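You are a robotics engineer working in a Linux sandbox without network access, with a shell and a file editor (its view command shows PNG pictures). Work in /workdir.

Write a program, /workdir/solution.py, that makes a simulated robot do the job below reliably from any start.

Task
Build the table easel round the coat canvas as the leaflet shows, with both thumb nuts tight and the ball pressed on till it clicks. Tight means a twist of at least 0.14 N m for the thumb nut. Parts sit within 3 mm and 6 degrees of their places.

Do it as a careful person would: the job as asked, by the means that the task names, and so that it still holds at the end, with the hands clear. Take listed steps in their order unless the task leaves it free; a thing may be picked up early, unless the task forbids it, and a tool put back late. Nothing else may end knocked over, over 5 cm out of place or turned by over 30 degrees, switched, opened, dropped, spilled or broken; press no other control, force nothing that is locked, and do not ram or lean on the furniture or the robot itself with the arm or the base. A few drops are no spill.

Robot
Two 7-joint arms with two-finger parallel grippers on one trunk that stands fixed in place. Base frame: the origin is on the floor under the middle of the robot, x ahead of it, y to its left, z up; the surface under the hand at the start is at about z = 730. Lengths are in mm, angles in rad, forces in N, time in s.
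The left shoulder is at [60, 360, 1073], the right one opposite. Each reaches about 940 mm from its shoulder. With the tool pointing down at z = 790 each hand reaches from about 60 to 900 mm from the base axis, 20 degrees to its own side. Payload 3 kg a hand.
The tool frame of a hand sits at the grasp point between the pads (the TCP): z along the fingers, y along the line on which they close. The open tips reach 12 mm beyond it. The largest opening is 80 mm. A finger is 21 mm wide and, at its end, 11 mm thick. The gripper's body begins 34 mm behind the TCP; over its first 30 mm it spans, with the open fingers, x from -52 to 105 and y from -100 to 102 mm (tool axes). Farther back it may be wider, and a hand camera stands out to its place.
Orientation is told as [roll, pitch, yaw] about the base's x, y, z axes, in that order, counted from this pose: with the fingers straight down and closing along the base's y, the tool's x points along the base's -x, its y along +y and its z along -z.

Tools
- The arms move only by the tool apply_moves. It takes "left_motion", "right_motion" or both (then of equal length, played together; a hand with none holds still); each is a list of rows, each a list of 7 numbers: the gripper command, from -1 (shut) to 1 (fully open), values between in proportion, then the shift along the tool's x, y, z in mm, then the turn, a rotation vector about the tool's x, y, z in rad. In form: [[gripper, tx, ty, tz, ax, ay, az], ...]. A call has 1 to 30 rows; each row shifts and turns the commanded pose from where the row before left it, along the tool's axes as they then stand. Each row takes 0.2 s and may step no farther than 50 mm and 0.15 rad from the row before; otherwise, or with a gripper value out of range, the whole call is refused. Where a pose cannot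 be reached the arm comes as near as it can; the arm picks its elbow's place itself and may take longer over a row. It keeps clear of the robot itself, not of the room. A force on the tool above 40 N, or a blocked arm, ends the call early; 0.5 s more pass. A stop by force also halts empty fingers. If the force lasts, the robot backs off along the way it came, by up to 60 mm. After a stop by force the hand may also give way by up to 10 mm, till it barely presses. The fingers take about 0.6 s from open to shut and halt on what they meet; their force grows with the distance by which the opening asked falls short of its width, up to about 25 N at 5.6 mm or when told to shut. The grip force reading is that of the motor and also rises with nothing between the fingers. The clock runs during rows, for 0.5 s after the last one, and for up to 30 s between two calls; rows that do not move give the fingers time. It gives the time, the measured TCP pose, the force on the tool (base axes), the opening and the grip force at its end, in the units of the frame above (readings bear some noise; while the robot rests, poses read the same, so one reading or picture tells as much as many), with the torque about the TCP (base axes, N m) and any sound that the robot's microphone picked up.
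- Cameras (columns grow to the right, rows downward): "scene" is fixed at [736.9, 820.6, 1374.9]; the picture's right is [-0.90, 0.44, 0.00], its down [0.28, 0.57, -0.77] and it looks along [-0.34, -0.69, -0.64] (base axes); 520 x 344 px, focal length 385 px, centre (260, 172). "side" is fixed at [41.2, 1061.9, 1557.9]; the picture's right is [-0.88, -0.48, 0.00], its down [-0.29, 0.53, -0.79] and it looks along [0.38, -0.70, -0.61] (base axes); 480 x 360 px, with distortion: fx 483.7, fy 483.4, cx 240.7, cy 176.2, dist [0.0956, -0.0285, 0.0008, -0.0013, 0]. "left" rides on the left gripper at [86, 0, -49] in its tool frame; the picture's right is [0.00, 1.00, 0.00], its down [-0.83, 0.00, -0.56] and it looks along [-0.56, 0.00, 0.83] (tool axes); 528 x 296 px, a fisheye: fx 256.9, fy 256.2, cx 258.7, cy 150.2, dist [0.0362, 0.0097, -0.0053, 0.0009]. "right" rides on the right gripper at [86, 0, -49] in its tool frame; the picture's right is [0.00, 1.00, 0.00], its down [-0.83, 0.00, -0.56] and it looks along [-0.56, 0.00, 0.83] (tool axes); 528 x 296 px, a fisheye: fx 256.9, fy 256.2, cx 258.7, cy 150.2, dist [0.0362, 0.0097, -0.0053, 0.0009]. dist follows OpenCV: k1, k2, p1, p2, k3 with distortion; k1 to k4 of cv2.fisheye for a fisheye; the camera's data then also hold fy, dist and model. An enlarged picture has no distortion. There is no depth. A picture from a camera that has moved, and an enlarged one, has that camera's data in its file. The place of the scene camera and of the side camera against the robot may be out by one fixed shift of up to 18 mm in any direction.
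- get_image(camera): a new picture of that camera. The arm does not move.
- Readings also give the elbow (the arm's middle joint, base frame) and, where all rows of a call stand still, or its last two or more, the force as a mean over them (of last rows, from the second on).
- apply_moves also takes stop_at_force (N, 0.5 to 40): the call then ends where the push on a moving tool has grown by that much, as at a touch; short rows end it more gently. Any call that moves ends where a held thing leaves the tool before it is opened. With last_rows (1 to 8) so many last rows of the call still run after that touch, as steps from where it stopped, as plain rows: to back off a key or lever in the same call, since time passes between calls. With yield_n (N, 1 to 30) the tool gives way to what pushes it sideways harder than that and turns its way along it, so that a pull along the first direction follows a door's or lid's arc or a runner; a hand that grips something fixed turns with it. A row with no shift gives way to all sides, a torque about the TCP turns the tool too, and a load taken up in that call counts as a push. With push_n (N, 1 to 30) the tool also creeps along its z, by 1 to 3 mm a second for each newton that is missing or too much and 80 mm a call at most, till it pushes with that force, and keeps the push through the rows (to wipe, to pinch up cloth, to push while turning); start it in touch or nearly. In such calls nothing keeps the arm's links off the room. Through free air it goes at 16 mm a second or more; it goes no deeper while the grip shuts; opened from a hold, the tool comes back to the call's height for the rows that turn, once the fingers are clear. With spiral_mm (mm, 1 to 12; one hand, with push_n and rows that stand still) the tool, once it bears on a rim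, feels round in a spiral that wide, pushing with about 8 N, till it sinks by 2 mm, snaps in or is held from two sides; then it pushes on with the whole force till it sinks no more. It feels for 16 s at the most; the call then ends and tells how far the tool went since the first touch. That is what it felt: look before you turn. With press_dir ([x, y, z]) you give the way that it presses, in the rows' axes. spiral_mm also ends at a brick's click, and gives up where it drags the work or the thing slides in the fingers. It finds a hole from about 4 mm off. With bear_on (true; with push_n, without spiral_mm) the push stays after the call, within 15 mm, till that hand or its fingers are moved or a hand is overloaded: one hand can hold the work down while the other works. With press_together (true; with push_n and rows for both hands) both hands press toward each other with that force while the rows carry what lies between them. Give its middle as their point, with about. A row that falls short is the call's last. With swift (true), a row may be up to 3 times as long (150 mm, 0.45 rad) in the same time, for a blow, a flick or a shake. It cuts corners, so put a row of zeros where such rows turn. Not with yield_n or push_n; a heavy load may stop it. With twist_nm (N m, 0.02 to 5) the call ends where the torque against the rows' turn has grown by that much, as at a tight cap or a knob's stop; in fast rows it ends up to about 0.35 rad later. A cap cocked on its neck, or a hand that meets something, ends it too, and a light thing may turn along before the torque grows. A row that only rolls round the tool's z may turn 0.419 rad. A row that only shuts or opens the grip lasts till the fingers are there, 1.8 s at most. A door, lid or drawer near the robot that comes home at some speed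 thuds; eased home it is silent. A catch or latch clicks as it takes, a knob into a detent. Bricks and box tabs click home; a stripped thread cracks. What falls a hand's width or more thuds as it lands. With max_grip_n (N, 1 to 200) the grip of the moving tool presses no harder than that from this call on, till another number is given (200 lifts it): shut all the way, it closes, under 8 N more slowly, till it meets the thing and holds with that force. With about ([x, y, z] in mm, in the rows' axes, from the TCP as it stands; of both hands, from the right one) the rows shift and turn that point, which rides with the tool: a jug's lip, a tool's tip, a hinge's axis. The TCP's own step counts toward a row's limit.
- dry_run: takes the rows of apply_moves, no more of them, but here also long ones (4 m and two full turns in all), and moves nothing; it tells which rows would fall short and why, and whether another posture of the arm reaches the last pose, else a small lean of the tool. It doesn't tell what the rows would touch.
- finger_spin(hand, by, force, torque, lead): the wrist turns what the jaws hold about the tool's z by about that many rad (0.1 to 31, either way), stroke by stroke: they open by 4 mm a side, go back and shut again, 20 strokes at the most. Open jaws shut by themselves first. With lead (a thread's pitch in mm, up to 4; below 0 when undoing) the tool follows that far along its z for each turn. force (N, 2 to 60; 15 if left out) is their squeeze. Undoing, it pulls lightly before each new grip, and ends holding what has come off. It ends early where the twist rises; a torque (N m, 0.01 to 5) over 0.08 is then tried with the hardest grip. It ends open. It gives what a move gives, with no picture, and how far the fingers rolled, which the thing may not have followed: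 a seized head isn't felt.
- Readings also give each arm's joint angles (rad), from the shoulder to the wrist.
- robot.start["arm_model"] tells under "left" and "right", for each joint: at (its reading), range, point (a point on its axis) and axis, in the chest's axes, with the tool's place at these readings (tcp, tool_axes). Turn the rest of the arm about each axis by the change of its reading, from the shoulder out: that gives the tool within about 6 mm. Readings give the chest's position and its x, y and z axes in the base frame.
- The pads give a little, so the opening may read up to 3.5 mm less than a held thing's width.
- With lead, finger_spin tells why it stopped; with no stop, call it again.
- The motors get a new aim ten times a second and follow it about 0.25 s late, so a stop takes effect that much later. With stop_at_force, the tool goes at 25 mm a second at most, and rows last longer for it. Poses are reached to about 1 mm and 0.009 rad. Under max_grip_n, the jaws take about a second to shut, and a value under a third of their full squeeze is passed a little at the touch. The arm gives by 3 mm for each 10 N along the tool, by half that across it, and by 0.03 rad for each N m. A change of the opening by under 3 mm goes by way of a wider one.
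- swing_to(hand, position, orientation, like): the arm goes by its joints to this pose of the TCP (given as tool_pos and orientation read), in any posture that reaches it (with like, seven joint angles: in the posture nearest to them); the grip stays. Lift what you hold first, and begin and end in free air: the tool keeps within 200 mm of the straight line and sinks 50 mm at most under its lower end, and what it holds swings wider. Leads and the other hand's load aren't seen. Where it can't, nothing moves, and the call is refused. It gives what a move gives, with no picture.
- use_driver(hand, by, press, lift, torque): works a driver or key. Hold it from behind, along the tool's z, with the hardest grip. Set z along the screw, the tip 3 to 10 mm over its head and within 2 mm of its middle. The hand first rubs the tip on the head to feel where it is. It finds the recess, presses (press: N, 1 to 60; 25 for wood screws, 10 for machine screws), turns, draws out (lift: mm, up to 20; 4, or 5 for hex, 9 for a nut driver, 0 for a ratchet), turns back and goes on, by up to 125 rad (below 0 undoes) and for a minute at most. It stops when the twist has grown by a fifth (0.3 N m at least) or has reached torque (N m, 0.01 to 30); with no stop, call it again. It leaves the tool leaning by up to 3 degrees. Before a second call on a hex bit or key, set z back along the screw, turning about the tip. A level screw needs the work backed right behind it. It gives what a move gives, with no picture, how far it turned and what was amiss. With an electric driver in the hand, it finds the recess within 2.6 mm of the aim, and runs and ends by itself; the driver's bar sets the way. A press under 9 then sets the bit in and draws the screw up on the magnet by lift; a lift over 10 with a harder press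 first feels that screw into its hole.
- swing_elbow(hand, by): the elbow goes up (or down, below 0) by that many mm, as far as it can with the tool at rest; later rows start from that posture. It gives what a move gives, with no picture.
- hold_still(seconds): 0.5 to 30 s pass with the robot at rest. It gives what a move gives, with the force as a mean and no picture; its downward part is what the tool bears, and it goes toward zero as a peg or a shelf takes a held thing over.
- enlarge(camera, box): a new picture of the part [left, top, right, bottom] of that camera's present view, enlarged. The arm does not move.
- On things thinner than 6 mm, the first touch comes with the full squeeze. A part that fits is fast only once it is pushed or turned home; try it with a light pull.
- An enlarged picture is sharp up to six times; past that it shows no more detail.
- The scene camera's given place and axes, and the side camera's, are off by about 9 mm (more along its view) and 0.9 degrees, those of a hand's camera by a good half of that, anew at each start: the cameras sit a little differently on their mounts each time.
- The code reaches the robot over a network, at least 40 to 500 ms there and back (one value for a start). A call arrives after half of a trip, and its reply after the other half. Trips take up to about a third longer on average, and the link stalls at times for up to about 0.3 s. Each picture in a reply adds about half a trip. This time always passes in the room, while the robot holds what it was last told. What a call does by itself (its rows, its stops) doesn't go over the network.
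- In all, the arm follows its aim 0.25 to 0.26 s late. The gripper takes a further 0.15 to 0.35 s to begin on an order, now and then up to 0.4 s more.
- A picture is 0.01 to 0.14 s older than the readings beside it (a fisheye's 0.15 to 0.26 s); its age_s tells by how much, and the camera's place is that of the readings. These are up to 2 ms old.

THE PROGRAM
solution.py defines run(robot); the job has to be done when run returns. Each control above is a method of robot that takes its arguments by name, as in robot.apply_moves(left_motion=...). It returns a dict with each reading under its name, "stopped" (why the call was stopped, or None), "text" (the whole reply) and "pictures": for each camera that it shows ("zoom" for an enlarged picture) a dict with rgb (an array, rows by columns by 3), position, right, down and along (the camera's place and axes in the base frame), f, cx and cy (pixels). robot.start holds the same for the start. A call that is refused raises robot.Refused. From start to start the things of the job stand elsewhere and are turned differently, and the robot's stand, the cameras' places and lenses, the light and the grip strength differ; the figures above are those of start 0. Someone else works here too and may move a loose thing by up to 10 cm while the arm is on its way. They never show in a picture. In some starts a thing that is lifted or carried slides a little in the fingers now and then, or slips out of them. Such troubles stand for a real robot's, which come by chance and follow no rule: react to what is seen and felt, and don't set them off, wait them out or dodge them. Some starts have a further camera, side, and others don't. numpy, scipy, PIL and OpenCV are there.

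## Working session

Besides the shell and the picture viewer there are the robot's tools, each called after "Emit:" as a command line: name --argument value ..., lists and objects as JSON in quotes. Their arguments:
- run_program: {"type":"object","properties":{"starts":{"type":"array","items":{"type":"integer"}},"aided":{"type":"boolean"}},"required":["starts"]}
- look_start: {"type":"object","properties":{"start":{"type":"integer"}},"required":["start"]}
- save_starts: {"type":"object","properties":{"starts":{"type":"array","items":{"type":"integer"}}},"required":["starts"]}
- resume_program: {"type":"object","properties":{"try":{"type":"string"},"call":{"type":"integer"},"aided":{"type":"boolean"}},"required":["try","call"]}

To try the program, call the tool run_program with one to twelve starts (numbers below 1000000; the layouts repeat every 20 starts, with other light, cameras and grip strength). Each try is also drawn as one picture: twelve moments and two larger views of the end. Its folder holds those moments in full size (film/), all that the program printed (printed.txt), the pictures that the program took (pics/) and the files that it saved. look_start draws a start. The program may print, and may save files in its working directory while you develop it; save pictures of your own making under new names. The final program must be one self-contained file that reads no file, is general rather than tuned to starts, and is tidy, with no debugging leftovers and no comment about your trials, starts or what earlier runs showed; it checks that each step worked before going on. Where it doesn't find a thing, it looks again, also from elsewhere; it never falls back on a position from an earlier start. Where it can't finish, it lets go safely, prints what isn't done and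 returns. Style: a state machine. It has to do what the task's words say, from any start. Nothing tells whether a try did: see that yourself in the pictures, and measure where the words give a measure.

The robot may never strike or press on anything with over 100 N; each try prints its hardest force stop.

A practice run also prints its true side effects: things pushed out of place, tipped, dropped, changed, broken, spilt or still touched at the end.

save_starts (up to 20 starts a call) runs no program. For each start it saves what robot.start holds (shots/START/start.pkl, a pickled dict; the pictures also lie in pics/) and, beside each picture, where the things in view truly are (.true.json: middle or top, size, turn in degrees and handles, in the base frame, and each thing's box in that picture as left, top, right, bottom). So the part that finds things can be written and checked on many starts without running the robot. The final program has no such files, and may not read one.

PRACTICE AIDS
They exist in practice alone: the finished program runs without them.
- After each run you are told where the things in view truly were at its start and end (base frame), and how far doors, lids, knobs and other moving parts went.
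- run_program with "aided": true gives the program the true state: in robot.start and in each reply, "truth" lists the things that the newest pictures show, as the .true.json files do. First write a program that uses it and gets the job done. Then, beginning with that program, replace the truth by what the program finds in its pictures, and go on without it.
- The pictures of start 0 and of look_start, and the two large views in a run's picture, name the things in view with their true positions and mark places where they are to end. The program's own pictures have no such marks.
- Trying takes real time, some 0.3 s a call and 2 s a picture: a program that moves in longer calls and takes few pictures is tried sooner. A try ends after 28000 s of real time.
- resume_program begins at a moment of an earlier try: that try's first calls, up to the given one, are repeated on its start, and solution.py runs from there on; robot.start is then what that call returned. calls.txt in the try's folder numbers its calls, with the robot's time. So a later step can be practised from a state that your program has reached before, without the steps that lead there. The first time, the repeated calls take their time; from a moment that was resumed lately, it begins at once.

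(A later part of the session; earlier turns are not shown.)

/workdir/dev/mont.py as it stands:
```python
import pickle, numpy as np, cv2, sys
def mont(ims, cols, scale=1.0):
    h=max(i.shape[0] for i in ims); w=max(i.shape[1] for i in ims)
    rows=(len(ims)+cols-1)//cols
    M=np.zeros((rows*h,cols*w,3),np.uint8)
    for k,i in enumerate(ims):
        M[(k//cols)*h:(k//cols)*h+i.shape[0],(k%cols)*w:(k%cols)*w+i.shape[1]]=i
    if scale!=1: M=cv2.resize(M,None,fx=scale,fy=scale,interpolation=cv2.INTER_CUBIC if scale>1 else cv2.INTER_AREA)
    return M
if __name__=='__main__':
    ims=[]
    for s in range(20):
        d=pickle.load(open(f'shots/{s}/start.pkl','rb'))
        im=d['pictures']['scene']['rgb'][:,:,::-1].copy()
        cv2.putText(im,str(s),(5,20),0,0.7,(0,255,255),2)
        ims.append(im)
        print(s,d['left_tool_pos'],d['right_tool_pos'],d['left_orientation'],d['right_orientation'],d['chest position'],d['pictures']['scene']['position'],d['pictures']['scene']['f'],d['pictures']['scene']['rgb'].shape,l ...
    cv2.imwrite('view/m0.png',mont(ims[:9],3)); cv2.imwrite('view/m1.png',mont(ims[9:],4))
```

```bash
cd /workdir; cat src/j_handling.py
```

```text
# ---------------------------------------------------------------------------
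# Taking hold, fitting in and letting go
# ---------------------------------------------------------------------------

HOPS = 16                  # how often a part is tried at a hole before it is looked at again
DIP = 3.5                  # a part has found its hole once it is this far in
CANT = 7.0                 # how much higher the second hole of the ledge or the rail is held than the first
GIVE = 0.15                # of the arm, mm for each N across the tool
NOISE = np.repeat([0.85, 0.035], 3)                    # of a change in the force and the torque
FULL_GRIP = 200.0
TIPS = {'drawer': 118.5 * X}                           # the end that goes in first, if not the origin
SHARP = ('ledge', 'clamp')                             # no chamfer leads these onto their posts


def come_up(arm, tool):
    """Bring the open fingers straight up to a pose round a part."""
    if (arm.feel(tool @ frame(-22 * Z), 5) or arm.feel(tool, 5, pace=2.5)) and gap(arm.pose, tool)[0] > 3.5:
        raise Bump('the fingers met something on their way')


def shut_on(arm, width, force=FULL_GRIP, slack=0.0):
    arm.set_opening(0, max_grip_n=force)
    if abs(arm.opening + 1 - width + slack / 2) > (3.5 if width > 6 else 2.8) + slack / 2:
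        raise Trouble(f'the fingers shut to {arm.opening:.0f} mm on a part that is {width:.0f} mm wide')


def grasp(arm, part, tool, grip):
    come_up(arm, tool)
    shut_on(arm, grip.width, slack=grip.slack)
    note('closed', arm.opening, grip.width, p6(inv(tool) @ arm.pose), arm.force)  # dev
    arm.held, arm.width = part, grip.width - grip.slack
    arm.grasp = grip.pose @ frame(apply(inv(tool), arm.pose[:3, 3]) * (1, 0, 1))


def back_out(world, arm):
    """Draw the hand straight back till it is clear, or as far as the arm reaches."""
    space = Space(world, arm)
    poses = np.array([arm.aim @ frame(-distance * Z) for distance in (20, 40, STROKE, 80, 100, 120, 140)])
    poses = poses[:max(np.cumprod(arm.chain.solve(poses, arm.q)[1] < 5).sum(), 1)]
    arm.move(next((pose for pose in poses[2:] if space.hand(pose, arm.opening) > 15), poses[:3][-1]))


def release(world, arm, opening):
    arm.held = None
    arm.set_opening(opening)
    note('released', arm.force, arm.opening)  # dev
    back_out(world, arm)


def lower_anyhow(world, arm):
    """Take a held part over the table just as it hangs, lower it till it touches, and let it go."""
    for spot in (*free_spots(world, [arm], arm.held), world.mat.pose[:3, 3]):
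        if try_travel(world, arm, shifted(arm.pose, (spot - arm.held.centre) * (1, 1, 0))):
            break
    if not world.on_table(arm.held.centre):
        raise Trouble(f'the {arm.held.kind} cannot be brought over the table')
    arm.feel(shifted(arm.aim, -500 * Z), 3)
    release(world, arm, arm.width + 10)


def get_clear(world, arm):
    """Open an idle hand that has shut on something, and take it away from what it is close to."""
    if arm.grip == -1 and arm.opening > 2:
        arm.set_opening(arm.opening + 10)
    space = Space(world, arm)
    if min(space.hand(arm.pose, arm.opening), space.height(arm.pose, arm.opening) - 15) < 12:
        back_out(world, arm)


def push_along(world, option, force):
    """Push a thing over the table with the shut fingers, with that force at most; gives about how far it went."""
    arm, start = option.arm, option.before
    arm.set_opening(0)
    travel(world, arm, start.tool @ frame(-STROKE * Z), start.posture)
    come_up(arm, start.tool)
    arm.feel(option.tool, force, pace=2.5)
    gone = (arm.pose - start.tool)[:3, 3] * (1, 1, 0)
    note('shoved', gone, arm.force)  # dev
    arm.move(start.tool, start.tool @ frame(-STROKE * Z))
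    arm.set_opening(60)
    return unit(gone) * max(np.linalg.norm(gone) - SHOVE_GAP, 0)


class Insertion:
    """Feeds a held part into its place with a light touch. Each further attempt searches more widely."""

    def __init__(self, arm, easel, step, attempt):
        self.arm, self.easel, self.step, self.part = arm, easel, step, arm.held
        self.axis, self.entry = unit(step.way[0]), np.linalg.norm(step.way[0])
        self.across = swing(Z, self.axis)[:, :2]
        self.spread = 0.3 + 0.1 * min(attempt, 4)
        self.aside = np.zeros(3)                           # from where the pictures put the hole
        self.point = TIPS.get(step.kind, np.zeros(3))      # the point of the part that is being fed
        self.pivot = None                                  # the hole that is on its upright already
        self.sag = np.eye(4)                               # the steady miss of the arm's smallest moves
        self.unloaded = None                               # force and torque just before the hole

    def straight(self, distance):
        return self.easel.place(self.step, distance * self.axis)

    def canted(self, name, distance, other):
        """The part with one hole over the named upright at a distance, and the second hole at another."""
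        hole = PLACES[name][1, 3] * Y
        over = apply(self.easel.place_on(name, self.step), hole + distance * self.axis)
        cant = turn((distance - other) / (2 * hole[1]) * X)
        return frame(over, self.straight(distance)[:3, :3]) @ cant @ frame(-hole)

    def tool(self, pose):
        yaw = 0 if self.pivot is None else self.aside[0] / (self.pivot - self.point)[1]
        return pose @ frame(self.point + self.aside, rot(yaw * Z)) @ frame(-self.point) @ self.arm.grasp

    def miss(self):
        return self.easel.miss(self.step, self.part, self.point)

    def load(self):
        return np.r_[self.arm.force, self.arm.moment]

    def bearing(self):
        """How surely the point that is being fed bears on something, in units of the readings' noise."""
        back, lever = self.straight(0)[:3, :3] @ self.axis, apply(self.part.pose, self.point) - self.arm.pose[:3, 3]
        return unit(np.r_[back, np.cross(lever / 1000, back)] / NOISE) @ ((self.load() - self.unloaded) / NOISE)

    def approach(self, way):
        """Go by the way's outer points to just before the hole."""
        for pose in way:
            if self.arm.feel(self.tool(pose), 4, pace=2.5) and self.miss()[0] > self.entry + DIP + 2:
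                raise Trouble(f'the {self.step.name} met something on its way in')
            self.arm.trim()
        self.unloaded = self.load()

    def dip(self, pose_at, rim):
        """Ease the part just past the level of the rim; tells whether it met nothing, and else lifts it again."""
        arm, above = self.arm, self.tool(pose_at(rim + 1.5))
        arm.ease(above @ inv(self.sag))
        self.sag, self.unloaded = between(self.sag, inv(arm.aim) @ arm.pose, 0.6), self.load()
        arm.ease(self.tool(pose_at(rim - 2)) @ inv(self.sag))
        note('  dip', self.bearing(), self.miss(), 'aside', self.aside, 'load', self.load() - self.unloaded, 'sag', p6(self.sag))  # dev
        if self.bearing() < 3.2:
            return True
        arm.ease(above @ inv(self.sag))
        return False

    def find_hole(self, pose_at):
        """Try the part at one spot after another, in a widening spiral, till it goes a little way in."""
        arm, rim, middle = self.arm, self.entry, self.aside
        for hop in range(HOPS):
            self.aside = middle + self.spread * np.sqrt(hop) * self.across @ (np.cos(2.4 * hop), np.sin(2.4 * hop))
            if (hop or self.step.kind in SHARP) and not self.dip(pose_at, rim):
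                continue
            stopped = arm.feel(self.tool(pose_at(self.entry - DIP)), FITS[self.step.kind].seek, 0.5)
            note('  caught' if stopped else '  entered', hop, self.miss(), self.bearing())  # dev
            if self.pivot is not None and self.bearing() > 5:
                raise Trouble(f'the {self.step.name} has caught on the second upright')
            if not stopped or self.miss()[0] < self.entry - 1.7:
                return
            rim = self.miss()[0]
            arm.ease(self.tool(pose_at(rim + 1.5)))
        raise Trouble(f'the {self.step.name} does not find its way in')

    def enter(self):
        """Find the way into the hole, or onto one upright and then the other."""
        step, before = self.step, self.entry + DIP
        way = [self.easel.place(step, offset) for offset in step.way[:0:-1]]
        if len(step.on) == 1:
            self.approach([*way, self.straight(before)])
            self.find_hole(self.straight)
            self.aside = 0.7 * self.miss()[1]
            return
        near, far = sorted(step.on, key=lambda name: abs(PLACES[name][1, 3] - self.arm.grasp[1, 3]))
        for name, pose_at in ((near, lambda distance: self.canted(near, distance, distance + CANT)),
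                              (far, lambda distance: self.canted(far, distance, self.entry - DIP))):
            self.point = PLACES[name][1, 3] * Y
            self.approach([*way * (name == near), pose_at(before)])
            self.find_hole(pose_at)
            self.pivot, self.aside = self.point, self.aside / 2
        self.pivot, self.point = None, np.zeros(3)

    def feed(self, goal, pace):
        """Advance till the part is that short of its place; where it binds, it gives way and is tried again."""
        arm, kind = self.arm, self.step.kind
        for _ in range(HOPS // 2):
            stopped, depth = arm.feel(self.tool(self.straight(goal)), FITS[kind].push, pace), self.miss()[0]
            push = self.straight(0)[:3, :3].T @ arm.force
            note('  bound' if stopped else '  fed', self.miss(), 'aside', self.aside, 'F', push, 'M', arm.moment)  # dev
            if not stopped or depth < max(goal, 0) + 1.8:
                return
            self.aside = self.aside + GIVE * self.across @ self.across.T @ push - 0.4 * X * (kind == 'clamp')
            arm.move(self.tool(self.straight(depth + 1.5)), pace=2)
        raise Trouble(f'the {self.step.name} binds on its way in')

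    def drive(self, goal):
        """Go on from just inside the hole; slowly at the end."""
        if self.step.kind == 'clamp':                      # draw the loose mast forward, so the lip clears the canvas
            self.easel.parts['mast'].pose = self.easel.place(NAMED['mast']) @ turn(-DEG * Y)
        for short, pace in ((max(goal, 4), 3 if self.entry > 25 else 1.2), (goal, 0.7)):
            if self.miss()[0] > short + 2.5:
                self.feed(short, pace)

    def press(self):
        """Go on till the part bears with its whole push, wherever that is."""
        self.arm.feel(self.tool(self.straight(-14)), FITS[self.step.kind].push, pace=0.7)
        note('  pressed', self.miss(), self.straight(0)[:3, :3].T @ self.arm.force)  # dev


# ---------------------------------------------------------------------------
# Turning a thumb nut
# ---------------------------------------------------------------------------

NUT_WIDTH, NUT_LEAD = 23.4, 1.0
NUT_TWIST = 0.21           # N m; a good margin over what counts as tight
NUT_TOUCH = 0.09           # the twist that tells of the seat
LIGHT_GRIP = 10.0          # the fingers slip at this grip before the box would turn


def plan_stroke(world, rig, nut, seat):
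    """The best run of tool poses clockwise round a nut, and the option that it begins with.

    The tool leans as far as the arm's reach calls for, and still turns about the thread.
    """
    berth, best = Berth(world, rig, nut, [seat, seat @ frame(2 * Z)], (9,)), (HOPELESS, None, None)
    turns = symmetries('nut')[::-1]
    for arm, lean in itertools.product(rig.arms, np.arange(-32, 33, 8) * DEG):
        height = 3 + FINGER_TIP * np.cos(lean) + FINGER_HALF * abs(np.sin(lean))
        holds = turns @ tool_frame(height * Z, rot(lean * Y) @ -Z, Y)
        costs, postures, _ = berth.strains(arm, holds)
        for i in np.flatnonzero(costs < 5):
            costs[i] += berth.rate(holds[i], NUT_WIDTH)[0] + HOPELESS * (berth.space.links(postures[i], arm) < 20)
        for first, count in itertools.product(range(len(turns)), range(4, 14)):
            run = np.arange(first, first + count) % len(turns)
            cost = costs[run].max() + 10 / count + 2 * abs(lean)
            if cost < best[0] and np.abs(np.diff(postures[run], axis=0)).max() < 0.7:
                rises = NUT_LEAD / len(turns) * np.arange(count)[::-1]
                stroke = [seat @ frame(rise * Z) @ hold for rise, hold in zip(rises, holds[run])]
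                best = cost, stroke, Option(cost, arm, None, stroke[0], NUT_WIDTH + 9, posture=postures[first])
    if not best[1]:
        raise Trouble('the fingers cannot get at the thumb nut')
    return best[1:]


def turn_once(arm, stroke, pace, grip, twist):
    """Grip a nut, turn it along some poses, and come back open; tells whether a twist ended the turn."""
    opening = 40 * (arm.grip + 1)
    shut_on(arm, NUT_WIDTH, grip)
    before = arm.force, arm.moment  # dev
    stopped = arm.follow(stroke[1:], pace, twist_nm=twist)
    note('  stroke', stopped, gap(stroke[0], arm.pose), 'F', before[0], arm.force, 'M', before[1], arm.moment, arm.opening)  # dev
    arm.set_opening(opening)
    arm.move(*stroke[np.argmin([gap(pose, arm.pose)[1] for pose in stroke])::-1], pace=18)
    if stopped and 'twist' not in stopped and 'torque' not in stopped:
        raise Trouble(f'the turn of the thumb nut was stopped: {stopped}')
    return bool(stopped)


def screw_down(arm, stroke, height):
    """Turn a nut, that is about that high over its seat, down its thread; tells whether it got tight."""
    for _ in range(int((height + 2) / NUT_LEAD * 24 / (len(stroke) - 1)) + 1):
        if turn_once(arm, stroke, 18, LIGHT_GRIP, NUT_TOUCH):
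            if any(turn_once(arm, stroke[:4], 3.8, FULL_GRIP, NUT_TWIST) for _ in range(3)):
                return True
    return False


def unscrew(arm, stroke, turns):
    arm.move(*stroke, pace=18)
    for _ in range(int(turns * 24 / (len(stroke) - 1)) + 1):
        turn_once(arm, stroke[::-1], 10, FULL_GRIP, 2 * NUT_TWIST)
    arm.move(*stroke[::-1], pace=18)
```

```bash
cd /workdir; cat src/h_grips.py
```

```text
# ---------------------------------------------------------------------------
# Choosing how to hold a part
# ---------------------------------------------------------------------------

# pose: the tool's, in the part's axes; slack: by how much the width may shrink as the part turns between the pads;
# margin: the least room that the hand is to have, which may be less once the grip has been taken.
Grip = namedtuple('Grip', 'pose width cost slack margin', defaults=[0, 1.2])

# The line on which the fingers may close, the part's width there, and points between the pads.
GRIP_SITES = {
    'upright': [(axis, 14, [(0, 0, z) for z in (85, 110, 50)]) for axis in (X, Y)],
    'mast': [(axis, width, [(0, 0, z) for z in (52, 72, 25)]) for axis, width in ((X, 10), (Y, 18))],
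    'ledge': [(X, 51, [(-12.5, y, 9) for y in (12.5, -12.5, 45, -45)]),
              (Z, 16.7, [(-22, y, 8.3) for y in (25, -25)]), (Z, 12, [(2, y, 6) for y in (25, -25)])],
    'rail': [(X, 26, [(0, y, 9) for y in (0, 35, -35)]), (Z, 18, [(0, y, 9) for y in (25, -25)])],
    'clamp': [(Y, 44, [(-13, 0, 8)]), (X, 48, [(-13, 0, 8)]), (Z, 16, [(-19, y, 8) for y in (10, -10)])],
    'canvas': [(X, 16, [(0, y, 138) for y in (25, -25, 34, -34)])],
    'drawer': [(Y, 56, [(x, 0, 12) for x in (40, 60, 95)]), (Z, 22, [(40, y, 11) for y in (26, -26)])],
    'peg': [(Y, 12.7, [(0, 0, z) for z in (31, 25, 39)]), (Y, 5.2, [(0, 0, 5)]), (Z, 39, [(0, 0, 19.5)])],
    'nut': [(Y, 23.4, [(0, 0, 9)]), (Z, 14, [(0, 0, 7)])],
    'ball': [(Y, 23.8, [(0, 0, BALL_MIDDLE)])],
    'pot': [(Y, 34.4, [(0, 0, 20)])],
    'brush': [(X, 10, [(0, -7, 0)])]}
# How far askew (degrees) the fingers may close on a lying part, its width that way, and the middle along it.
PINCH_SITES = {'peg': [(25, 20.6, 28.3), (45, 26, 27), (68, 39, 19.5)]}
# Where the fingertips may push a part home.
PUSH_SITES = {'upright': [(0, 0, 166)], 'peg': [(0, 0, 39)], 'ledge': [(2, 0, 12)], 'mast': [(0, 0, 98)],
              'rail': [(0, y, 18) for y in (20, -20)], 'clamp': [(-8, y, 16) for y in (20, -20)],
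              'ball': [(0, 0, 23.7)], 'drawer': [(-14, 0, 11)], 'pot': [(0, y, 30) for y in (16, -16)],
              'canvas': [(-8, y, 60) for y in (20, -20)]}
HOPELESS = 30.0            # the cost of what cannot be done
SHOVE_GAP = 6.0            # how far behind a thing the fingers come down to push it along
STROKE = 60.0              # how far the open hand comes straight up to a part


def symmetries(kind):
    """The turns that leave a part looking and fitting the same."""
    count = 36 if kind == 'brush' else 24 if kind in ROUND else 2 if kind in ('upright', 'mast', 'rail') else 1
    return np.array([turn(2 * np.pi * i / count * ROUND.get(kind, Z)) for i in range(count)])


def stands_clear(kind, pose, opening, outs):
    """Whether the hand at a pose misses a part that is shifted by each of outs, in tool axes."""
    cloud = SHAPES[kind].cloud
    cloud = apply(inv(pose), cloud[::1 + len(cloud) // 1200])
    return all(box_distance(cloud + out, *hand_boxes(round(opening))).min() > 1.5 for out in outs)


@functools.lru_cache(maxsize=None)
def grips(kind):
    """All ways to hold a part in which the hand touches it with the pads alone."""
    found = []
    for closing, width, points in GRIP_SITES[kind]:
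        straight = X if closing is Z else -Z
        flips = (1,) if len(symmetries(kind)) > 1 and closing is not Z else (1, -1)
        tilts = range(-30, 31, 10) if kind in ROUND and closing is Z else range(-180, 180, 10)
        for point, depth, tilt, flip in itertools.product(points, (11, 7.5, 4.7, 3), tilts, flips):
            approach = rot(tilt * DEG * closing) @ straight
            square = approach if kind == 'ball' else rot(round(tilt / 90) * np.pi / 2 * closing) @ straight
            slant = np.linalg.norm(np.cross(approach, square))
            corner = FINGER_TIP * (approach @ square) + FINGER_HALF * slant
            pose = tool_frame(point + (depth - corner) * square, approach, flip * closing)
            if stands_clear(kind, pose, width + 6, (0 * Z, 20 * Z)):
                lever = np.linalg.norm(point - SHAPES[kind].centre) * (3 if kind == 'ledge' else 1)
                found.append(Grip(pose, width, 0.012 * lever + 0.003 * (11 - depth) ** 3 + 0.3 * slant))
    return found


@functools.lru_cache(maxsize=None)
def pinches(kind):
    """Rough grips, good enough to take a part out of a tight corner and set it aside."""
    found = []
    for (skew, width, middle), side, tilt, depth, flip in itertools.product(
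            PINCH_SITES.get(kind, ()), (1, -1), np.arange(-50, 51, 10) * DEG, (4.7, 3), (1, -1)):
        closing = rot(side * skew * DEG * X) @ Y
        corner = FINGER_TIP * np.cos(tilt) + FINGER_HALF * abs(np.sin(tilt))
        pose = tool_frame((depth - corner, 0, middle), rot(tilt * closing) @ X, flip * closing)
        if stands_clear(kind, pose, width + 6, (0 * Z, 20 * Z)):
            found.append(Grip(pose, width, 3 + skew / 40 + 0.003 * (11 - depth) ** 3, width - GRIP_SITES[kind][0][1]))
    return found


def push_direction(kind):
    return X if kind in ('drawer', 'canvas') else -Z


@functools.lru_cache(maxsize=None)
def pokes(kind):
    """Poses in which the shut fingers' tips, or an edge of them, bear on a part to push it home."""
    found, inward = [], push_direction(kind)
    spins = (0,) if kind in ROUND else range(0, 360, 30)
    for point, spin, tilt in itertools.product(PUSH_SITES.get(kind, ()), spins, range(-70, 71, 10)):
        closing = rot(spin * DEG * inward) @ Y
        pose = tool_frame(point, rot(tilt * DEG * closing) @ inward, closing)
        local = inward @ pose[:3, :3]
        pose = pose @ frame((-FINGER_HALF * np.sign(local[0].round(3)), 0, -FINGER_TIP))
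        if stands_clear(kind, pose, 0, (2.5 * local, 12 * local)):
            found.append(Grip(pose, 0.0, 0.5 * abs(local[0])))
    return found


# One arm's use of a grip at a place: the cost so far, the tool's pose there, how wide the fingers
# open, at which pose of the way they let go, the use that this one follows, and the arm's posture.
Option = namedtuple('Option', 'cost arm grip tool opening stop before posture', defaults=[None] * 5)


def fresh_options(arms, choices):
    return [Option(grip.cost, arm, grip) for arm in arms for grip in choices]


def cheapest_first(options):
    return sorted(options, key=lambda option: option.cost)


class Berth:
    """A place where a part is taken or left.

    way lists the part's poses from that place outward, and it may be let go at any of the first
    `stops` of them. spares are the gaps that the open fingers may leave round it, the widest first.
    Where the other hand is to watch, a hand had better come from its own side.
    """

    def __init__(self, world, rig, part, way, spares, stops=1, watched=False, turning=True):
        self.space = Space(world, rig.arms[0], but=[part], alone=True, around=(way[0][:3, 3], 330 + part.shape.radius))
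        self.way, self.spares, self.stops, self.watched = np.array(way), spares, stops, watched
        self.turns = symmetries(part.kind)[:None if turning else 1]
        self.rated = {}

    def room(self, poses, opening):
        """The least clearance of the hand along some poses, told up to 8 mm."""
        free = min(8, self.space.height(poses[0], opening) + 3)
        for pose in poses:
            if free > 0:
                free = min(free, self.space.hand(pose, opening, 8))
        return free

    def rate(self, hold, width, margin=1.2):
        """The cost of cramped room for a hold, how wide to open the fingers, and where."""
        key = hold.tobytes(), width, margin
        if key not in self.rated:
            best, carried, closed = (np.inf, None, None), self.way @ hold, 8
            for stop in reversed(range(self.stops)):
                closed = min(closed, self.room(carried[stop:None if stop == self.stops - 1 else stop + 1], width))
                stroke = [carried[stop] @ frame(-out * Z) for out in (0, 14, 34, STROKE)]
                for spare in self.spares if closed > margin else ():
                    free = min(closed, self.room(stroke, width + spare))
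                    cost = ((8 - free) / 5) ** 2 + 0.05 * (self.spares[0] - spare) + 0.3 * stop
                    if free > margin and cost < best[0]:
                        best = cost, min(width + spare, 80), stop
                    if free == closed:
                        break
            self.rated[key] = best
        return self.rated[key]

    def usable(self, grip):
        """The grip under those turns of the part that keep the hand above the table."""
        holds = self.turns @ grip.pose
        tools = self.way[self.stops - 1] @ holds
        return holds[(tools[:, 2, 2] < 0.3) & (self.space.height(tools, grip.width + self.spares[-1]) > grip.margin)]

    def strains(self, arm, holds):
        """How hard each of some holds is on an arm, and its postures at both ends of the way."""
        tools = self.way[0] @ holds
        near, strains = arm.chain.solve(tools)
        far, able = near.copy(), np.isfinite(strains)
        if able.any():
            far[able], more = arm.chain.solve(self.way[-1] @ holds[able], near[able])
            back = arm.chain.solve(tools[able] @ frame(-STROKE * Z), near[able])[1]
            strains[able] = np.max([strains[able], more, back], 0)
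        strains += 2.5 * self.watched * np.maximum(tools[:, :3, 2] @ arm.outward, 0) ** 2
        strains += 0.004 * np.maximum(-tools[:, :3, 3] @ arm.outward - 80, 0)
        for snag in arm.snags:
            strains += 1.2 * (np.linalg.norm((tools - snag)[:, :3] * (1, 1, 1, 0.01), axis=(1, 2)) < 0.5)
        return strains, near, far

    def extend(self, options, most=None):
        """The options, or the cheapest of them, carried on to this place as far as they can be."""
        usable = ((option, self.usable(option.grip)) for option in cheapest_first(options))
        usable = list(itertools.islice(((option, holds) for option, holds in usable if len(holds)), most))
        found = []
        for arm in dict.fromkeys(option.arm for option, _ in usable):
            own = [(option, holds) for option, holds in usable if option.arm is arm]
            stack, end = np.concatenate([holds for _, holds in own]), 0
            strains, near, far = self.strains(arm, stack)
            for option, holds in own:
                best, limit, end = None, option.cost + 7, end + len(holds)
                for i in end - len(holds) + np.argsort(strains[end - len(holds):end]):
                    if option.cost + strains[i] > limit - 0.1:
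                        break
                    cost, opening, stop = self.rate(stack[i], option.grip.width, option.grip.margin)
                    cost += option.cost + strains[i]
                    if cost < limit:
                        free = min(30, *(self.space.links(q, arm) for q in (near[i], far[i])))
                        cost += ((30 - free) / 13) ** 2 if free > 6 else np.inf
                    if cost < limit:
                        limit = cost
                        best = Option(cost, arm, option.grip, self.way[0] @ stack[i], opening, stop, option, near[i])
                found += [best] if best else []
        return cheapest_first(found)


def table_berth(world, rig, part, pose):
    """The berth of a part that lies about. A round one is turned till the fingers can close on it level."""
    if part.kind in ROUND:
        axis, closing, up = ROUND[part.kind], GRIP_SITES[part.kind][0][0], pose[2, :3]
        pose = pose @ turn(np.arctan2(-up @ closing, up @ np.cross(axis, closing)) * axis)
    return Berth(world, rig, part, [shifted(pose, lift * Z) for lift in (0, 15, 35, 60)], (16, 11, 7))


def plan_takes(world, rig, part, rough=False):
    """The ways to pick a part up, the cheapest first. A thin bar may be taken askew: it rolls as the fingers shut."""
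    options, found = fresh_options(rig.arms, grips(part.kind) + rough * pinches(part.kind)), []
    for skew in (0, 11, 22) if part.kind in ('mast', 'upright') else (0,):
        for sign in {np.sign(skew), -np.sign(skew)} if not found or found[0].cost > 2 else ():
            berth = table_berth(world, rig, part, part.pose @ turn(sign * skew * DEG * Z))
            takes = [take._replace(cost=take.cost + 0.1 * skew) for take in berth.extend(options)]
            found = cheapest_first(found + takes)
    return found


def awkwardness(world, rig, part, rough=False):
    return min([take.cost for take in plan_takes(world, rig, part, rough)] + [HOPELESS])


def shoves(points):
    """Poses of the shut fingers just behind some points, to push them along x over a table at z = 0."""
    found, fingers = [], box_corners(*hand_boxes(0))[:8].reshape(-1, 3)
    rear = points[points[:, 0] < points[:, 0].min() + 10]
    top = rear[:, 2].max()
    for yaw, tilt in itertools.product(np.arange(12) * np.pi / 6, np.arange(-36, 37, 6) * DEG):
        pose = frame(R=rot(yaw * Z) @ rot(tilt * Y) @ TOOL_DOWN)
        x, y, z = apply(pose, fingers).T
        front, lift = x[z < z.min() + top].max(), np.clip(top - 14, 5.5, 20)
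        pose = shifted(pose, (rear[:, 0].min() - SHOVE_GAP - front, -y[z < z.min() + 1].mean(), lift - z.min()))
        if box_distance(apply(inv(pose), points[::1 + len(points) // 2000]), *hand_boxes(0)).min() > 3:
            found.append(Grip(pose, 0.0, abs(np.sin(2 * yaw)) + abs(tilt)))
    return found


def plan_shoves(world, rig, part, movers):
    """Ways to push the part, or the box with all that is on it, till the part can be gripped; the cheapest first.

    Each option is the end of a push, and follows its start.
    """
    thing, space, found = movers[0], Space(world, rig.arms[0], but=movers, alone=True), []
    foot = np.r_[thing.centre[:2], world.floor(thing.centre) + DECK * world.on_deck(thing)]
    least = min(space.load(thing.shape, thing.pose)[0] - 1.2, 3)
    facing, count, lengths = (np.eye(3), 12, (35, 65, 100, 140)) if thing is part else (thing.pose[:3, :3], 4, (32, 46))
    for length, heading in itertools.product(lengths, np.arange(count) * 2 * np.pi / count):
        if length > 65 and any(push.cost < 7 for push in found):
            break
        start = frame(foot, facing @ rot(heading * Z))
        shifts = np.linspace(0, length, max(6, length // 13))[:, None] * start[:3, 0]
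        gone = shifts * (1 - SHOVE_GAP / length)
        if world.on_table(foot + shifts[-1] + 60 * start[:3, 0]) and all(
                space.load(thing.shape, shifted(thing.pose, shift))[0] > least for shift in gone):
            berth = Berth(world, rig, thing, [shifted(start, shift) for shift in shifts], (0,), turning=False)
            options = fresh_options(rig.arms, shoves(apply(inv(start) @ thing.pose, thing.shape.cloud)))
            for first in berth.extend(options)[:1]:
                moved = {each: Thing(each.kind, shifted(each.pose, gone[-1])) for each in movers}
                then = World([moved.get(each, each) for each in world.things if each.built_in], world.mat)
                cost = first.cost + awkwardness(then, rig, moved.get(part, part), rough=True)
                found.append(first._replace(cost=cost, tool=shifted(first.tool, shifts[-1]), before=first))
    return cheapest_first(found)


# ---------------------------------------------------------------------------
# Changing the grip: from hand to hand, or by way of the table
# ---------------------------------------------------------------------------

PASSING_SPARE = 12.0
# The directions that may point up when a part is put down, each with a cost.
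STEADY_RESTS = {**{kind: [(ups[0], 0)] for kind, ups in RESTS.items()}, 'canvas': [(Z, 0)],
                'upright': [(Y, 0), (X, 0)], 'mast': [(X, 0), (Y, 0.2)], 'rail': [(Z, 0), (X, 0.5)],
                'peg': [(X, 0), (Z, 5)], 'nut': [(Z, 0), (-Z, 0.5)]}
SETTLING = ('nut', 'rail', 'peg')                      # these settle if they are let go at a slant


def hands_apart(poses, opening, other_opening):
    """The gap between a hand and another at each of some poses in its axes."""
    (middles, halves), (others, other_halves) = hand_boxes(round(opening)), hand_boxes(round(other_opening))
    theirs = poses[:, :3, :3].transpose(0, 2, 1)
    crossed = unit(np.cross(np.eye(3)[:, None], theirs[:, None]).reshape(-1, 9, 3))
    axes = np.concatenate([np.broadcast_to(np.eye(3), theirs.shape), theirs, crossed], 1).transpose(0, 2, 1)
    centres = (others @ theirs + poses[:, None, :3, 3]) @ axes
    extents = (halves @ np.abs(axes))[:, :, None] + (other_halves @ np.abs(theirs @ axes))[:, None]
    return (np.abs((middles @ axes)[:, :, None] - centres[:, None]) - extents).max(3).min((1, 2))


def plan_hand_over(kind, holds, leaves):
    """Ways for the other hand to take over a held part, the cheapest first; tool is its pose in the giver's axes."""
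    pairs = [(hold, leave) for hold in holds[:60] for leave in [x for x in leaves if x.arm is not hold.arm][:80]]
    if not pairs:
        return []
    turns = symmetries(kind)
    poses = np.concatenate([inv(hold.grip.pose) @ turns @ leave.grip.pose for hold, leave in pairs])
    costs = np.repeat([hold.cost + leave.cost for hold, leave in pairs], len(turns)) + 0.6 * (1 + poses[:, 2, 2])
    widths = np.repeat([(hold.grip.width, leave.grip.width) for hold, leave in pairs], len(turns), 0)
    order, found = np.array([i for i in np.argsort(costs) if poses[i, 2, 2] < 0.2][:20000]), []
    for chunk in np.split(order, range(400, len(order), 400)):
        if not len(chunk) or (len(found) > 8 and costs[chunk[0]] > cheapest_first(found)[0].cost):
            break
        for giving, taking in np.unique(widths[chunk], axis=0):
            these = chunk[(widths[chunk] == (giving, taking)).all(1)]
            free = np.minimum(hands_apart(poses[these], giving, taking) + 1.5, 8)
            these, free = these[free > 2.7], free[free > 2.7]
            for back in (frame(-out * Z) for out in (0, 15, 40) if len(these)):
                free = np.minimum(free, hands_apart(poses[these] @ back, giving, taking + PASSING_SPARE))
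                free = np.minimum(free, hands_apart(inv(back) @ poses[these], giving + PASSING_SPARE, taking))
            for i, room in zip(these[free > 2.5], free[free > 2.5]):
                hold, leave = pairs[i // len(turns)]
                found.append(Option(costs[i] + ((8 - room) / 5) ** 2, leave.arm, leave.grip, poses[i],
                                    leave.grip.width + PASSING_SPARE, 0, hold))
    return cheapest_first(found)


def meetings(world, giver, passing):
    """Poses for the giving hand, low over the table, that leave both arms at ease; the best first."""
    taker, wrists = giver.rig.other(giver), unit(Z - passing.tool[:3, 2])
    spots = np.array(list(itertools.product((400, 470, 540, 610), range(-240, 241, 120), (930, 1020, 1130))), float)
    spots = spots[world.on_table(spots - 30 * X)]
    space = Space(world, giver, alone=True)
    room = space.tree.query(spots, distance_upper_bound=170)[0]
    spots = spots[np.argsort(np.abs(spots - (470, 0, 930)) @ (1, 0.6, 1) + 8 * (170 - np.minimum(room, 170)))[:8]]
    turns = [rot(yaw * Z) @ rot(roll * DEG * Y) @ swing(wrists, -giver.outward)
             for yaw in (0, -0.5, 0.5) for roll in range(0, 360, 15)]
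    poses = np.array([frame(spot, R) for spot in spots for R in turns])
    (mine, strains), (theirs, more) = giver.chain.solve(poses), taker.chain.solve(poses @ passing.tool)
    costs = strains + more + 0.003 * (poses[:, 2, 3] - 930)
    for i in np.argsort(costs)[:60]:
        hands = [(poses[i], giver, mine[i]), (poses[i] @ passing.tool, taker, theirs[i])]
        if costs[i] < 6 and all(min(space.links(q, arm), space.height(pose, 80), space.hand(pose, 80),
                                    space.hand(pose @ frame(-STROKE * Z), 80)) > 25 for pose, arm, q in hands):
            yield poses[i]


def free_spots(world, arms, part):
    """Up to three places on the table with room round them, well within some arms' reach and not before the box."""
    radius = np.ptp(part.shape.vertices[:, 1]) / 2 if part.kind == 'canvas' else part.shape.radius
    box = next(thing for thing in world.things if thing.kind == 'box')
    xs, ys = (np.arange(low + 70 + radius, high - 70 - radius, 20) for low, high in TABLE.T)
    spots = apply(world.mat.pose, list(itertools.product(xs, ys, [0])))
    spots[:, 2] = world.floor(spots)
    cloud = Space(world, arms[0], but=[part], alone=True).cloud
    low, tall = (cKDTree(points[:, :2]).query(spots[:, :2])[0]
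                 for points in (cloud, cloud[cloud[:, 2] > world.mat.pose[2, 3] + 30]))
    reach = np.max([np.linalg.norm((spots - arm.chain.points[1])[:, :2], axis=1) for arm in arms], 0)
    merit = (np.minimum(low - radius, 120 if part.kind == 'canvas' else 45) + 0.35 * np.minimum(tall, 190)
             + (spots[:, 2] - TABLE_HEIGHT) - 0.25 * np.maximum(np.abs(reach - 520) - 70, 0)
             - 0.04 * np.abs(spots[:, 1]) - 30 * (np.abs(spots[:, 1] - box.centre[1]) < 100 + radius))
    merit[reach > 760] -= 200
    merit[low < radius + 4] = -np.inf
    for _ in range(3):
        if np.isfinite(merit.max()):
            yield spots[merit.argmax()]
            merit[np.linalg.norm(spots - spots[merit.argmax()], axis=1) < 130] = -np.inf


def resting(kind, up, yaw, spot, slant=0.0):
    """The pose of a part that lies on a spot with one of its directions up, or is held just over it at a slant."""
    shape = SHAPES[kind]
    pose = frame(R=rot(yaw * Z) @ swing(up, Z) @ rot(slant * Y)) @ frame(-shape.centre)
    return shifted(pose, spot + (3 * bool(slant) - apply(pose, shape.vertices)[:, 2].min()) * Z)


def plan_stopover(world, rig, part, holds, leaves):
    """Ways to put a held part down where it can be taken anew, the cheapest first."""
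    found, kind = [], part.kind
    spots = list(free_spots(world, [holds[0].arm, (leaves[0] if leaves[0].tool is not None else holds[0]).arm], part))

    @functools.lru_cache(maxsize=None)
    def onward(spot, up, yaw):
        berth = table_berth(world, rig, part, resting(kind, up, yaw, spot))
        return min([option.cost for option in berth.extend(leaves, 10)], default=7)

    for slant in (0, 0.42, -0.42) if kind in SETTLING else (0,):
        for spot, (up, cost) in itertools.product(spots, STEADY_RESTS[kind]):
            alike = kind in ROUND and abs(up @ ROUND[kind]) > 0.99
            yaws = (0, -0.5, 0.5) if kind == 'canvas' else (0,) if alike and not slant else np.arange(8) * np.pi / 4
            cost += 1.5 * bool(slant)
            for yaw in yaws if not found or holds[0].cost + cost + leaves[0].cost < found[0].cost - 0.3 else ():
                for put in table_berth(world, rig, part, resting(kind, up, yaw, spot, slant)).extend(holds, 8)[:1]:
                    if not found or put.cost + cost + leaves[0].cost < found[0].cost:
                        total = put.cost + cost + onward(tuple(spot), tuple(up), yaw * (not alike))
                        found = cheapest_first([*found, put._replace(cost=total)])
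    return found


def plan_drop(world, rig, part, hold):
    """A way to lay a held part down however it then comes to lie, for want of a better one."""
    spots = list(free_spots(world, [hold.arm], part))
    for lift in (0, 5, 10, 15):
        found = []
        for spot, lean, yaw in itertools.product(spots, (0, 0.6, -0.6), np.arange(6) * np.pi / 3):
            up = Z if part.kind == 'canvas' else hold.grip.pose[:3, :3] @ rot(lean * Y) @ -Z
            pose = resting(part.kind, up, yaw, spot + lift * Z)
            found += [put._replace(cost=put.cost + 0.1 * apply(pose, part.shape.centre)[2])
                      for put in table_berth(world, rig, part, pose).extend([hold])]
        if found:
            return cheapest_first(found)[0]
    raise Trouble(f'there is nowhere to put the {part.kind} down')


Route = namedtuple('Route', 'cost by option')          # by: the means, or None if there is no way


def plan_route(world, rig, part, holds, berth):
    """The best way to go on toward a berth from any of some holds on a part; with no berth, to set it aside."""
    direct = berth.extend(holds) if berth else []
    routes = [Route(HOPELESS, None, None), *[Route(option.cost, 'direct', option) for option in direct[:1]]]
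    if holds and (not direct or direct[0].cost > holds[0].cost + 4.5):
        leaves = fresh_options(rig.arms, grips(part.kind))
        leaves = berth.extend(leaves) if berth else cheapest_first(leaves)
        if leaves:
            routes += [Route(option.cost + 2.5, 'stopover', option)
                       for option in plan_stopover(world, rig, part, holds, leaves)[:1]]
        if leaves and berth:
            routes += [Route(option.cost + 3.5, 'hand_over', option)
                       for option in plan_hand_over(part.kind, holds, leaves)[:8]
                       if next(meetings(world, option.before.arm, option), None) is not None][:1]
    return min(routes, key=lambda route: route.cost)


def hindrance(world, points, movable, cost, plan):
    """The thing near some points whose removal lets plan find a clearly cheaper route, or None."""
    tree = cKDTree(points)
    distances = {thing: tree.query(apply(thing.pose, thing.shape.cloud))[0].min() - thing.centre[2] + points[:, 2].min()
                 for thing in movable}
    near = sorted((thing for thing in movable if distances[thing] < 130), key=distances.get)[:3]
    for gone in [[thing] for thing in near] + [near] * (len(near) > 1):
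        if plan(world.without(*gone)).cost < cost - 3.5:
            return gone[0]
    return None
```

View /workdir/runs/049_start135/at_scene.png

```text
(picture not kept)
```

View /workdir/runs/049_start135/at_side.png

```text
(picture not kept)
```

```bash
cd /workdir; cat dev/lib.py | head -60; cat dev/s135.py; ls runs/049_start135/pics | tail; ls runs/049_start135/ck; cat dev/fake.py | head -80; awk '{print $2}' dev/mc_1.txt | sort | uniq -c
```

```text
import glob,pickle,sys,time
sys.path.insert(0,'/workdir/dev')
from mont import mont
for _f in sorted(glob.glob('/workdir/src/*.py')): exec(compile(open(_f).read(),_f,'exec'))
np.set_printoptions(precision=2,suppress=True,linewidth=160)
def overlay(view,things,up=1,col=(0,0,255),flip=True,others=(),label=None):
    im=view.rgb[:,:,::-1].copy()
    if up!=1: im=cv2.resize(im,None,fx=up,fy=up,interpolation=cv2.INTER_CUBIC)
    for sh,T in things:
        p,px,n=visible_edges(sh,T,view,others)
        for q in px: cv2.circle(im,tuple(int(round(((v+0.5)*up-0.5)*16)) for v in q),14,col,-1,cv2.LINE_AA,4)
    if flip: im=im[::-1,::-1].copy()
    if label: cv2.putText(im,label,(5,20),0,0.6,(0,255,255),2)
    return im
def p6(T): return np.r_[T[:3,3],np.degrees(rotvec(T))]
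def edge_report(sh,T,views,reach=1.2):
    """per straight edge: 3D offset of the real edge from the model's"""
    acc={}
    for v in views:
        p,px,n=visible_edges(sh,T,v)
        if not len(p): continue
        sc=v.scale(apply(T,sh.centre)); off,st=nearest_edges(v,px,n,reach*sc)
        r=pixel_rates(v,apply(T,p),n)@T[:3,:3]/sc
        for i in range(len(p)):
            j=np.flatnonzero((sh.points==p[i]).all(1))
            if not len(j): continue
            t=np.abs(sh.tangents[j[0]])
            if t.max()<0.99999: continue
            key=tuple('*' if t[a]>0.5 else round(float(p[i,a]),1) for a in range(3))
            acc.setdefault(key,[]).append((*r[i],off[i]/sc,st[i]))
    out=[]
    for k,a in sorted(acc.items(),key=lambda x:str(x[0])):
        a=np.array(a)
        if a[:,4].sum()<5: continue
        s=robust_step(a[:,:3],a[:,3],a[:,4],0.25,np.eye(3)*0.3,np.zeros(3))
        out.append('('+' '.join('*' if k[i]=='*' else f'{k[i]:g}{s[i]:+.1f}' for i in range(3))+')')
    print(' '.join(out))
NAMES={'upright':'easel upright','ledge':'easel ledge','rail':'head rail','mast':'easel mast','drawer':'pencil drawer','clamp':'canvas clamp','ball':'ball finial','peg':'brass peg','nut':'thumb nut','pot':'blue water pot','brush':'short red brush','box':'easel box','canvas':'coat canvas'}
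def load_world(run):
    T,C=pickle.load(open(run+'/world.pkl','rb')); w=World()
    for k,P in T: w.add(k,P)
    w.mat=w.things[0]; cams={}
    for s,(o,st) in zip(SIDES,C): cams[s]=Camera(); cams[s].offset=o; cams[s].stretch=st
    return w,cams
def load_views(run,cams=None):
    out=[]; cams=cams or {s:Camera() for s in SIDES}
    for tag,side,p,arms in pickle.load(open(run+'/log.pkl','rb')):
        v=View(p,cams[side]); v.side=side; v.tag=tag
        v.screens=[((finger_shape if s==side else hand_shape)(round(o)),T) for s,(T,o) in zip(SIDES,arms)]
        out.append(v)
    return out
def vs_truth(s,kind,P):
    c=apply(P,SHAPES[kind].centre)
    t=min([t for t in truth(s) if t['name']==NAMES[kind]],key=lambda t:np.linalg.norm(t['centre']-c))
    return c-t['centre'],np.degrees(np.arccos((P[:3,:3]@(Y if kind=='brush' else Z))[2])),t['tilt']
import json,os
def truth(start):
    out=[]
    for f in ('side','left','right','scene'):
        fn=f'/workdir/shots/{start%20}/pics/000_{f}.true.json'
rig=b.rig; st=rig.robot.start; rig.start=st
r=rig.robot.hold_still(seconds=0.6)
for a in rig.arms:
    a.chain=Chain(st['arm_model'][a.side],frame(st['chest position'],np.array(st['chest axes']).T)) if 'arm_model' in st else a.chain
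    a.read(r); a.aim=a.pose; a.grip=float(np.clip(a.opening/40-1,-1,1))
arm=rig.arms[0]; print('pose',p6(arm.pose),arm.opening,arm.q)
v=arm.picture(b.part.centre,200); sh=agreement(b.part.shape,b.part.pose,[v],(),1.5); print('ledge seen',sh); snap('here',[v],[(b.part.shape,b.part.pose)])
if sh[0]>0.4:
    tool=arm.pose@frame(60*Z)
    s=arm.follow([tool@frame(-22*Z)],5,stop_at_force=5); print('first',s,p6(inv(tool)@arm.pose),arm.force,arm.moment)
    s=arm.follow([tool],2.5,stop_at_force=5); print('second',s,p6(inv(tool)@arm.pose),arm.force,arm.moment,arm.q)
    for c in ('scene','side'):
        try:
            p=rig.robot.get_image(camera=c)['pictures'][c]; cv2.imwrite(f'at_{c}.png',p['rgb'][:,:,::-1])
        except Exception as e: print(c,e)
    o=rig.arms[1]
    if go_and_see(b.world,o,np.array([tool[:3,3]+(0,-40,20)]*2),330,lambda d:3*np.linalg.norm(d-direction(-100,25),axis=1),[b.part],(),(54,41,29,17)):
        cv2.imwrite('at_other.png',o.picture(tool[:3,3]+(0,-20,60),330).rgb[::-1,::-1,::-1])
    b.world.mark_bump(arm); back_out(b.world,arm)
    b.run(); checkpoint(b)
721_zoom.json
721_zoom.png
723_zoom.json
723_zoom.png
726_scene.json
726_scene.png
727_side.json
727_side.png
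731_zoom.json
731_zoom.png
0677_ledge_FIND.pkl
exec(open('/workdir/dev/lib.py').read())
class Fake:
    class Refused(Exception): pass
    def __init__(s): s.n=0
    def bind(s,b,pic):
        s.b=b; s.pic=pic; s.st={a.side:dict(T=a.pose.copy(),q=a.q.copy(),o=a.opening) for a in b.rig.arms}
    def reply(s):
        r={'stopped':None,'text':'clock: 1'}; s.n+=1
        for k,v in s.st.items():
            r.update({k+'_tool_pos':v['T'][:3,3],k+'_orientation':Rotation.from_matrix(v['T'][:3,:3]@TOOL_DOWN).as_euler('xyz'),k+'_joint angles':v['q'],k+'_ft_force':np.random.normal(0,.6,3),k+'_moment':np.random.normal(0,.025,3),k+'_opening':v['o']})
        return r
    def arm(s,k): return s.b.rig.arms[SIDES.index(k)]
    def apply_moves(s,**k):
        for side in SIDES:
            for row in k.get(side+'_motion',()):
                v=s.st[side]; v['T']=v['T']@frame(row[1:4],rot(row[4:])); v['q']=s.arm(side).chain.solve(v['T'],v['q'])[0][0]
                if row[0]>-1: v['o']=40*(row[0]+1)
        return s.reply()
    def swing_to(s,hand,position,orientation,like):
        s.st[hand].update(T=frame(position,Rotation.from_euler('xyz',orientation).as_matrix()@TOOL_DOWN),q=np.array(like)); return s.reply()
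    def hold_still(s,seconds): return s.reply()
    def enlarge(s,camera,box):
        C=s.st[camera]['T']@MOUNT
        return {'pictures':{'zoom':dict(rgb=s.pic,position=C[:3,3],right=C[:3,0],down=C[:3,1],along=C[:3,2],f=600,cx=264,cy=264)}}
def fake(run,pat):
    r=Fake(); b=_load(sorted(glob.glob(f'/workdir/runs/{run}*/ck/*{pat}*'))[0],r); r.bind(b,np.random.randint(100,110,(528,528,3)).astype(np.uint8))
    for k,v in dict(misses=0,doubted=None).items(): vars(b).setdefault(k,v)
    if not isinstance(b.doubts,Counter): b.doubts=Counter()
    b.rig.clicked=False; vars(b.world).setdefault('deck',None)
    for a in b.rig.arms: a.moment=np.zeros(3)
    return b
     24 NONE
      7 box
      2 rough
     15 shove
    136 take
```

```bash
cd /workdir; tail -30 runs/049_start135/log.txt | cut -c1-260; grep -n "blocked" runs/049_start135/replies.txt | head -5 | cut -c1-200
```

```text
[666 0s] resumed /workdir/runs/048_start135/ck/0666_ledge_FIND.pkl
[677 1655s] == ledge FIND cpu 4 real 915 mem 119
4:670 apply_moves {'left_motion': '9 rows', 'stop_at_force': 5} clock: 1643.4 | left_tool_pos: [809.1, 250.6, 774.2] | left_orientation: [0.007, -0.152, 3.11] | left_ft_force: [-0.7, -0.3, -0.1] | lef
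```

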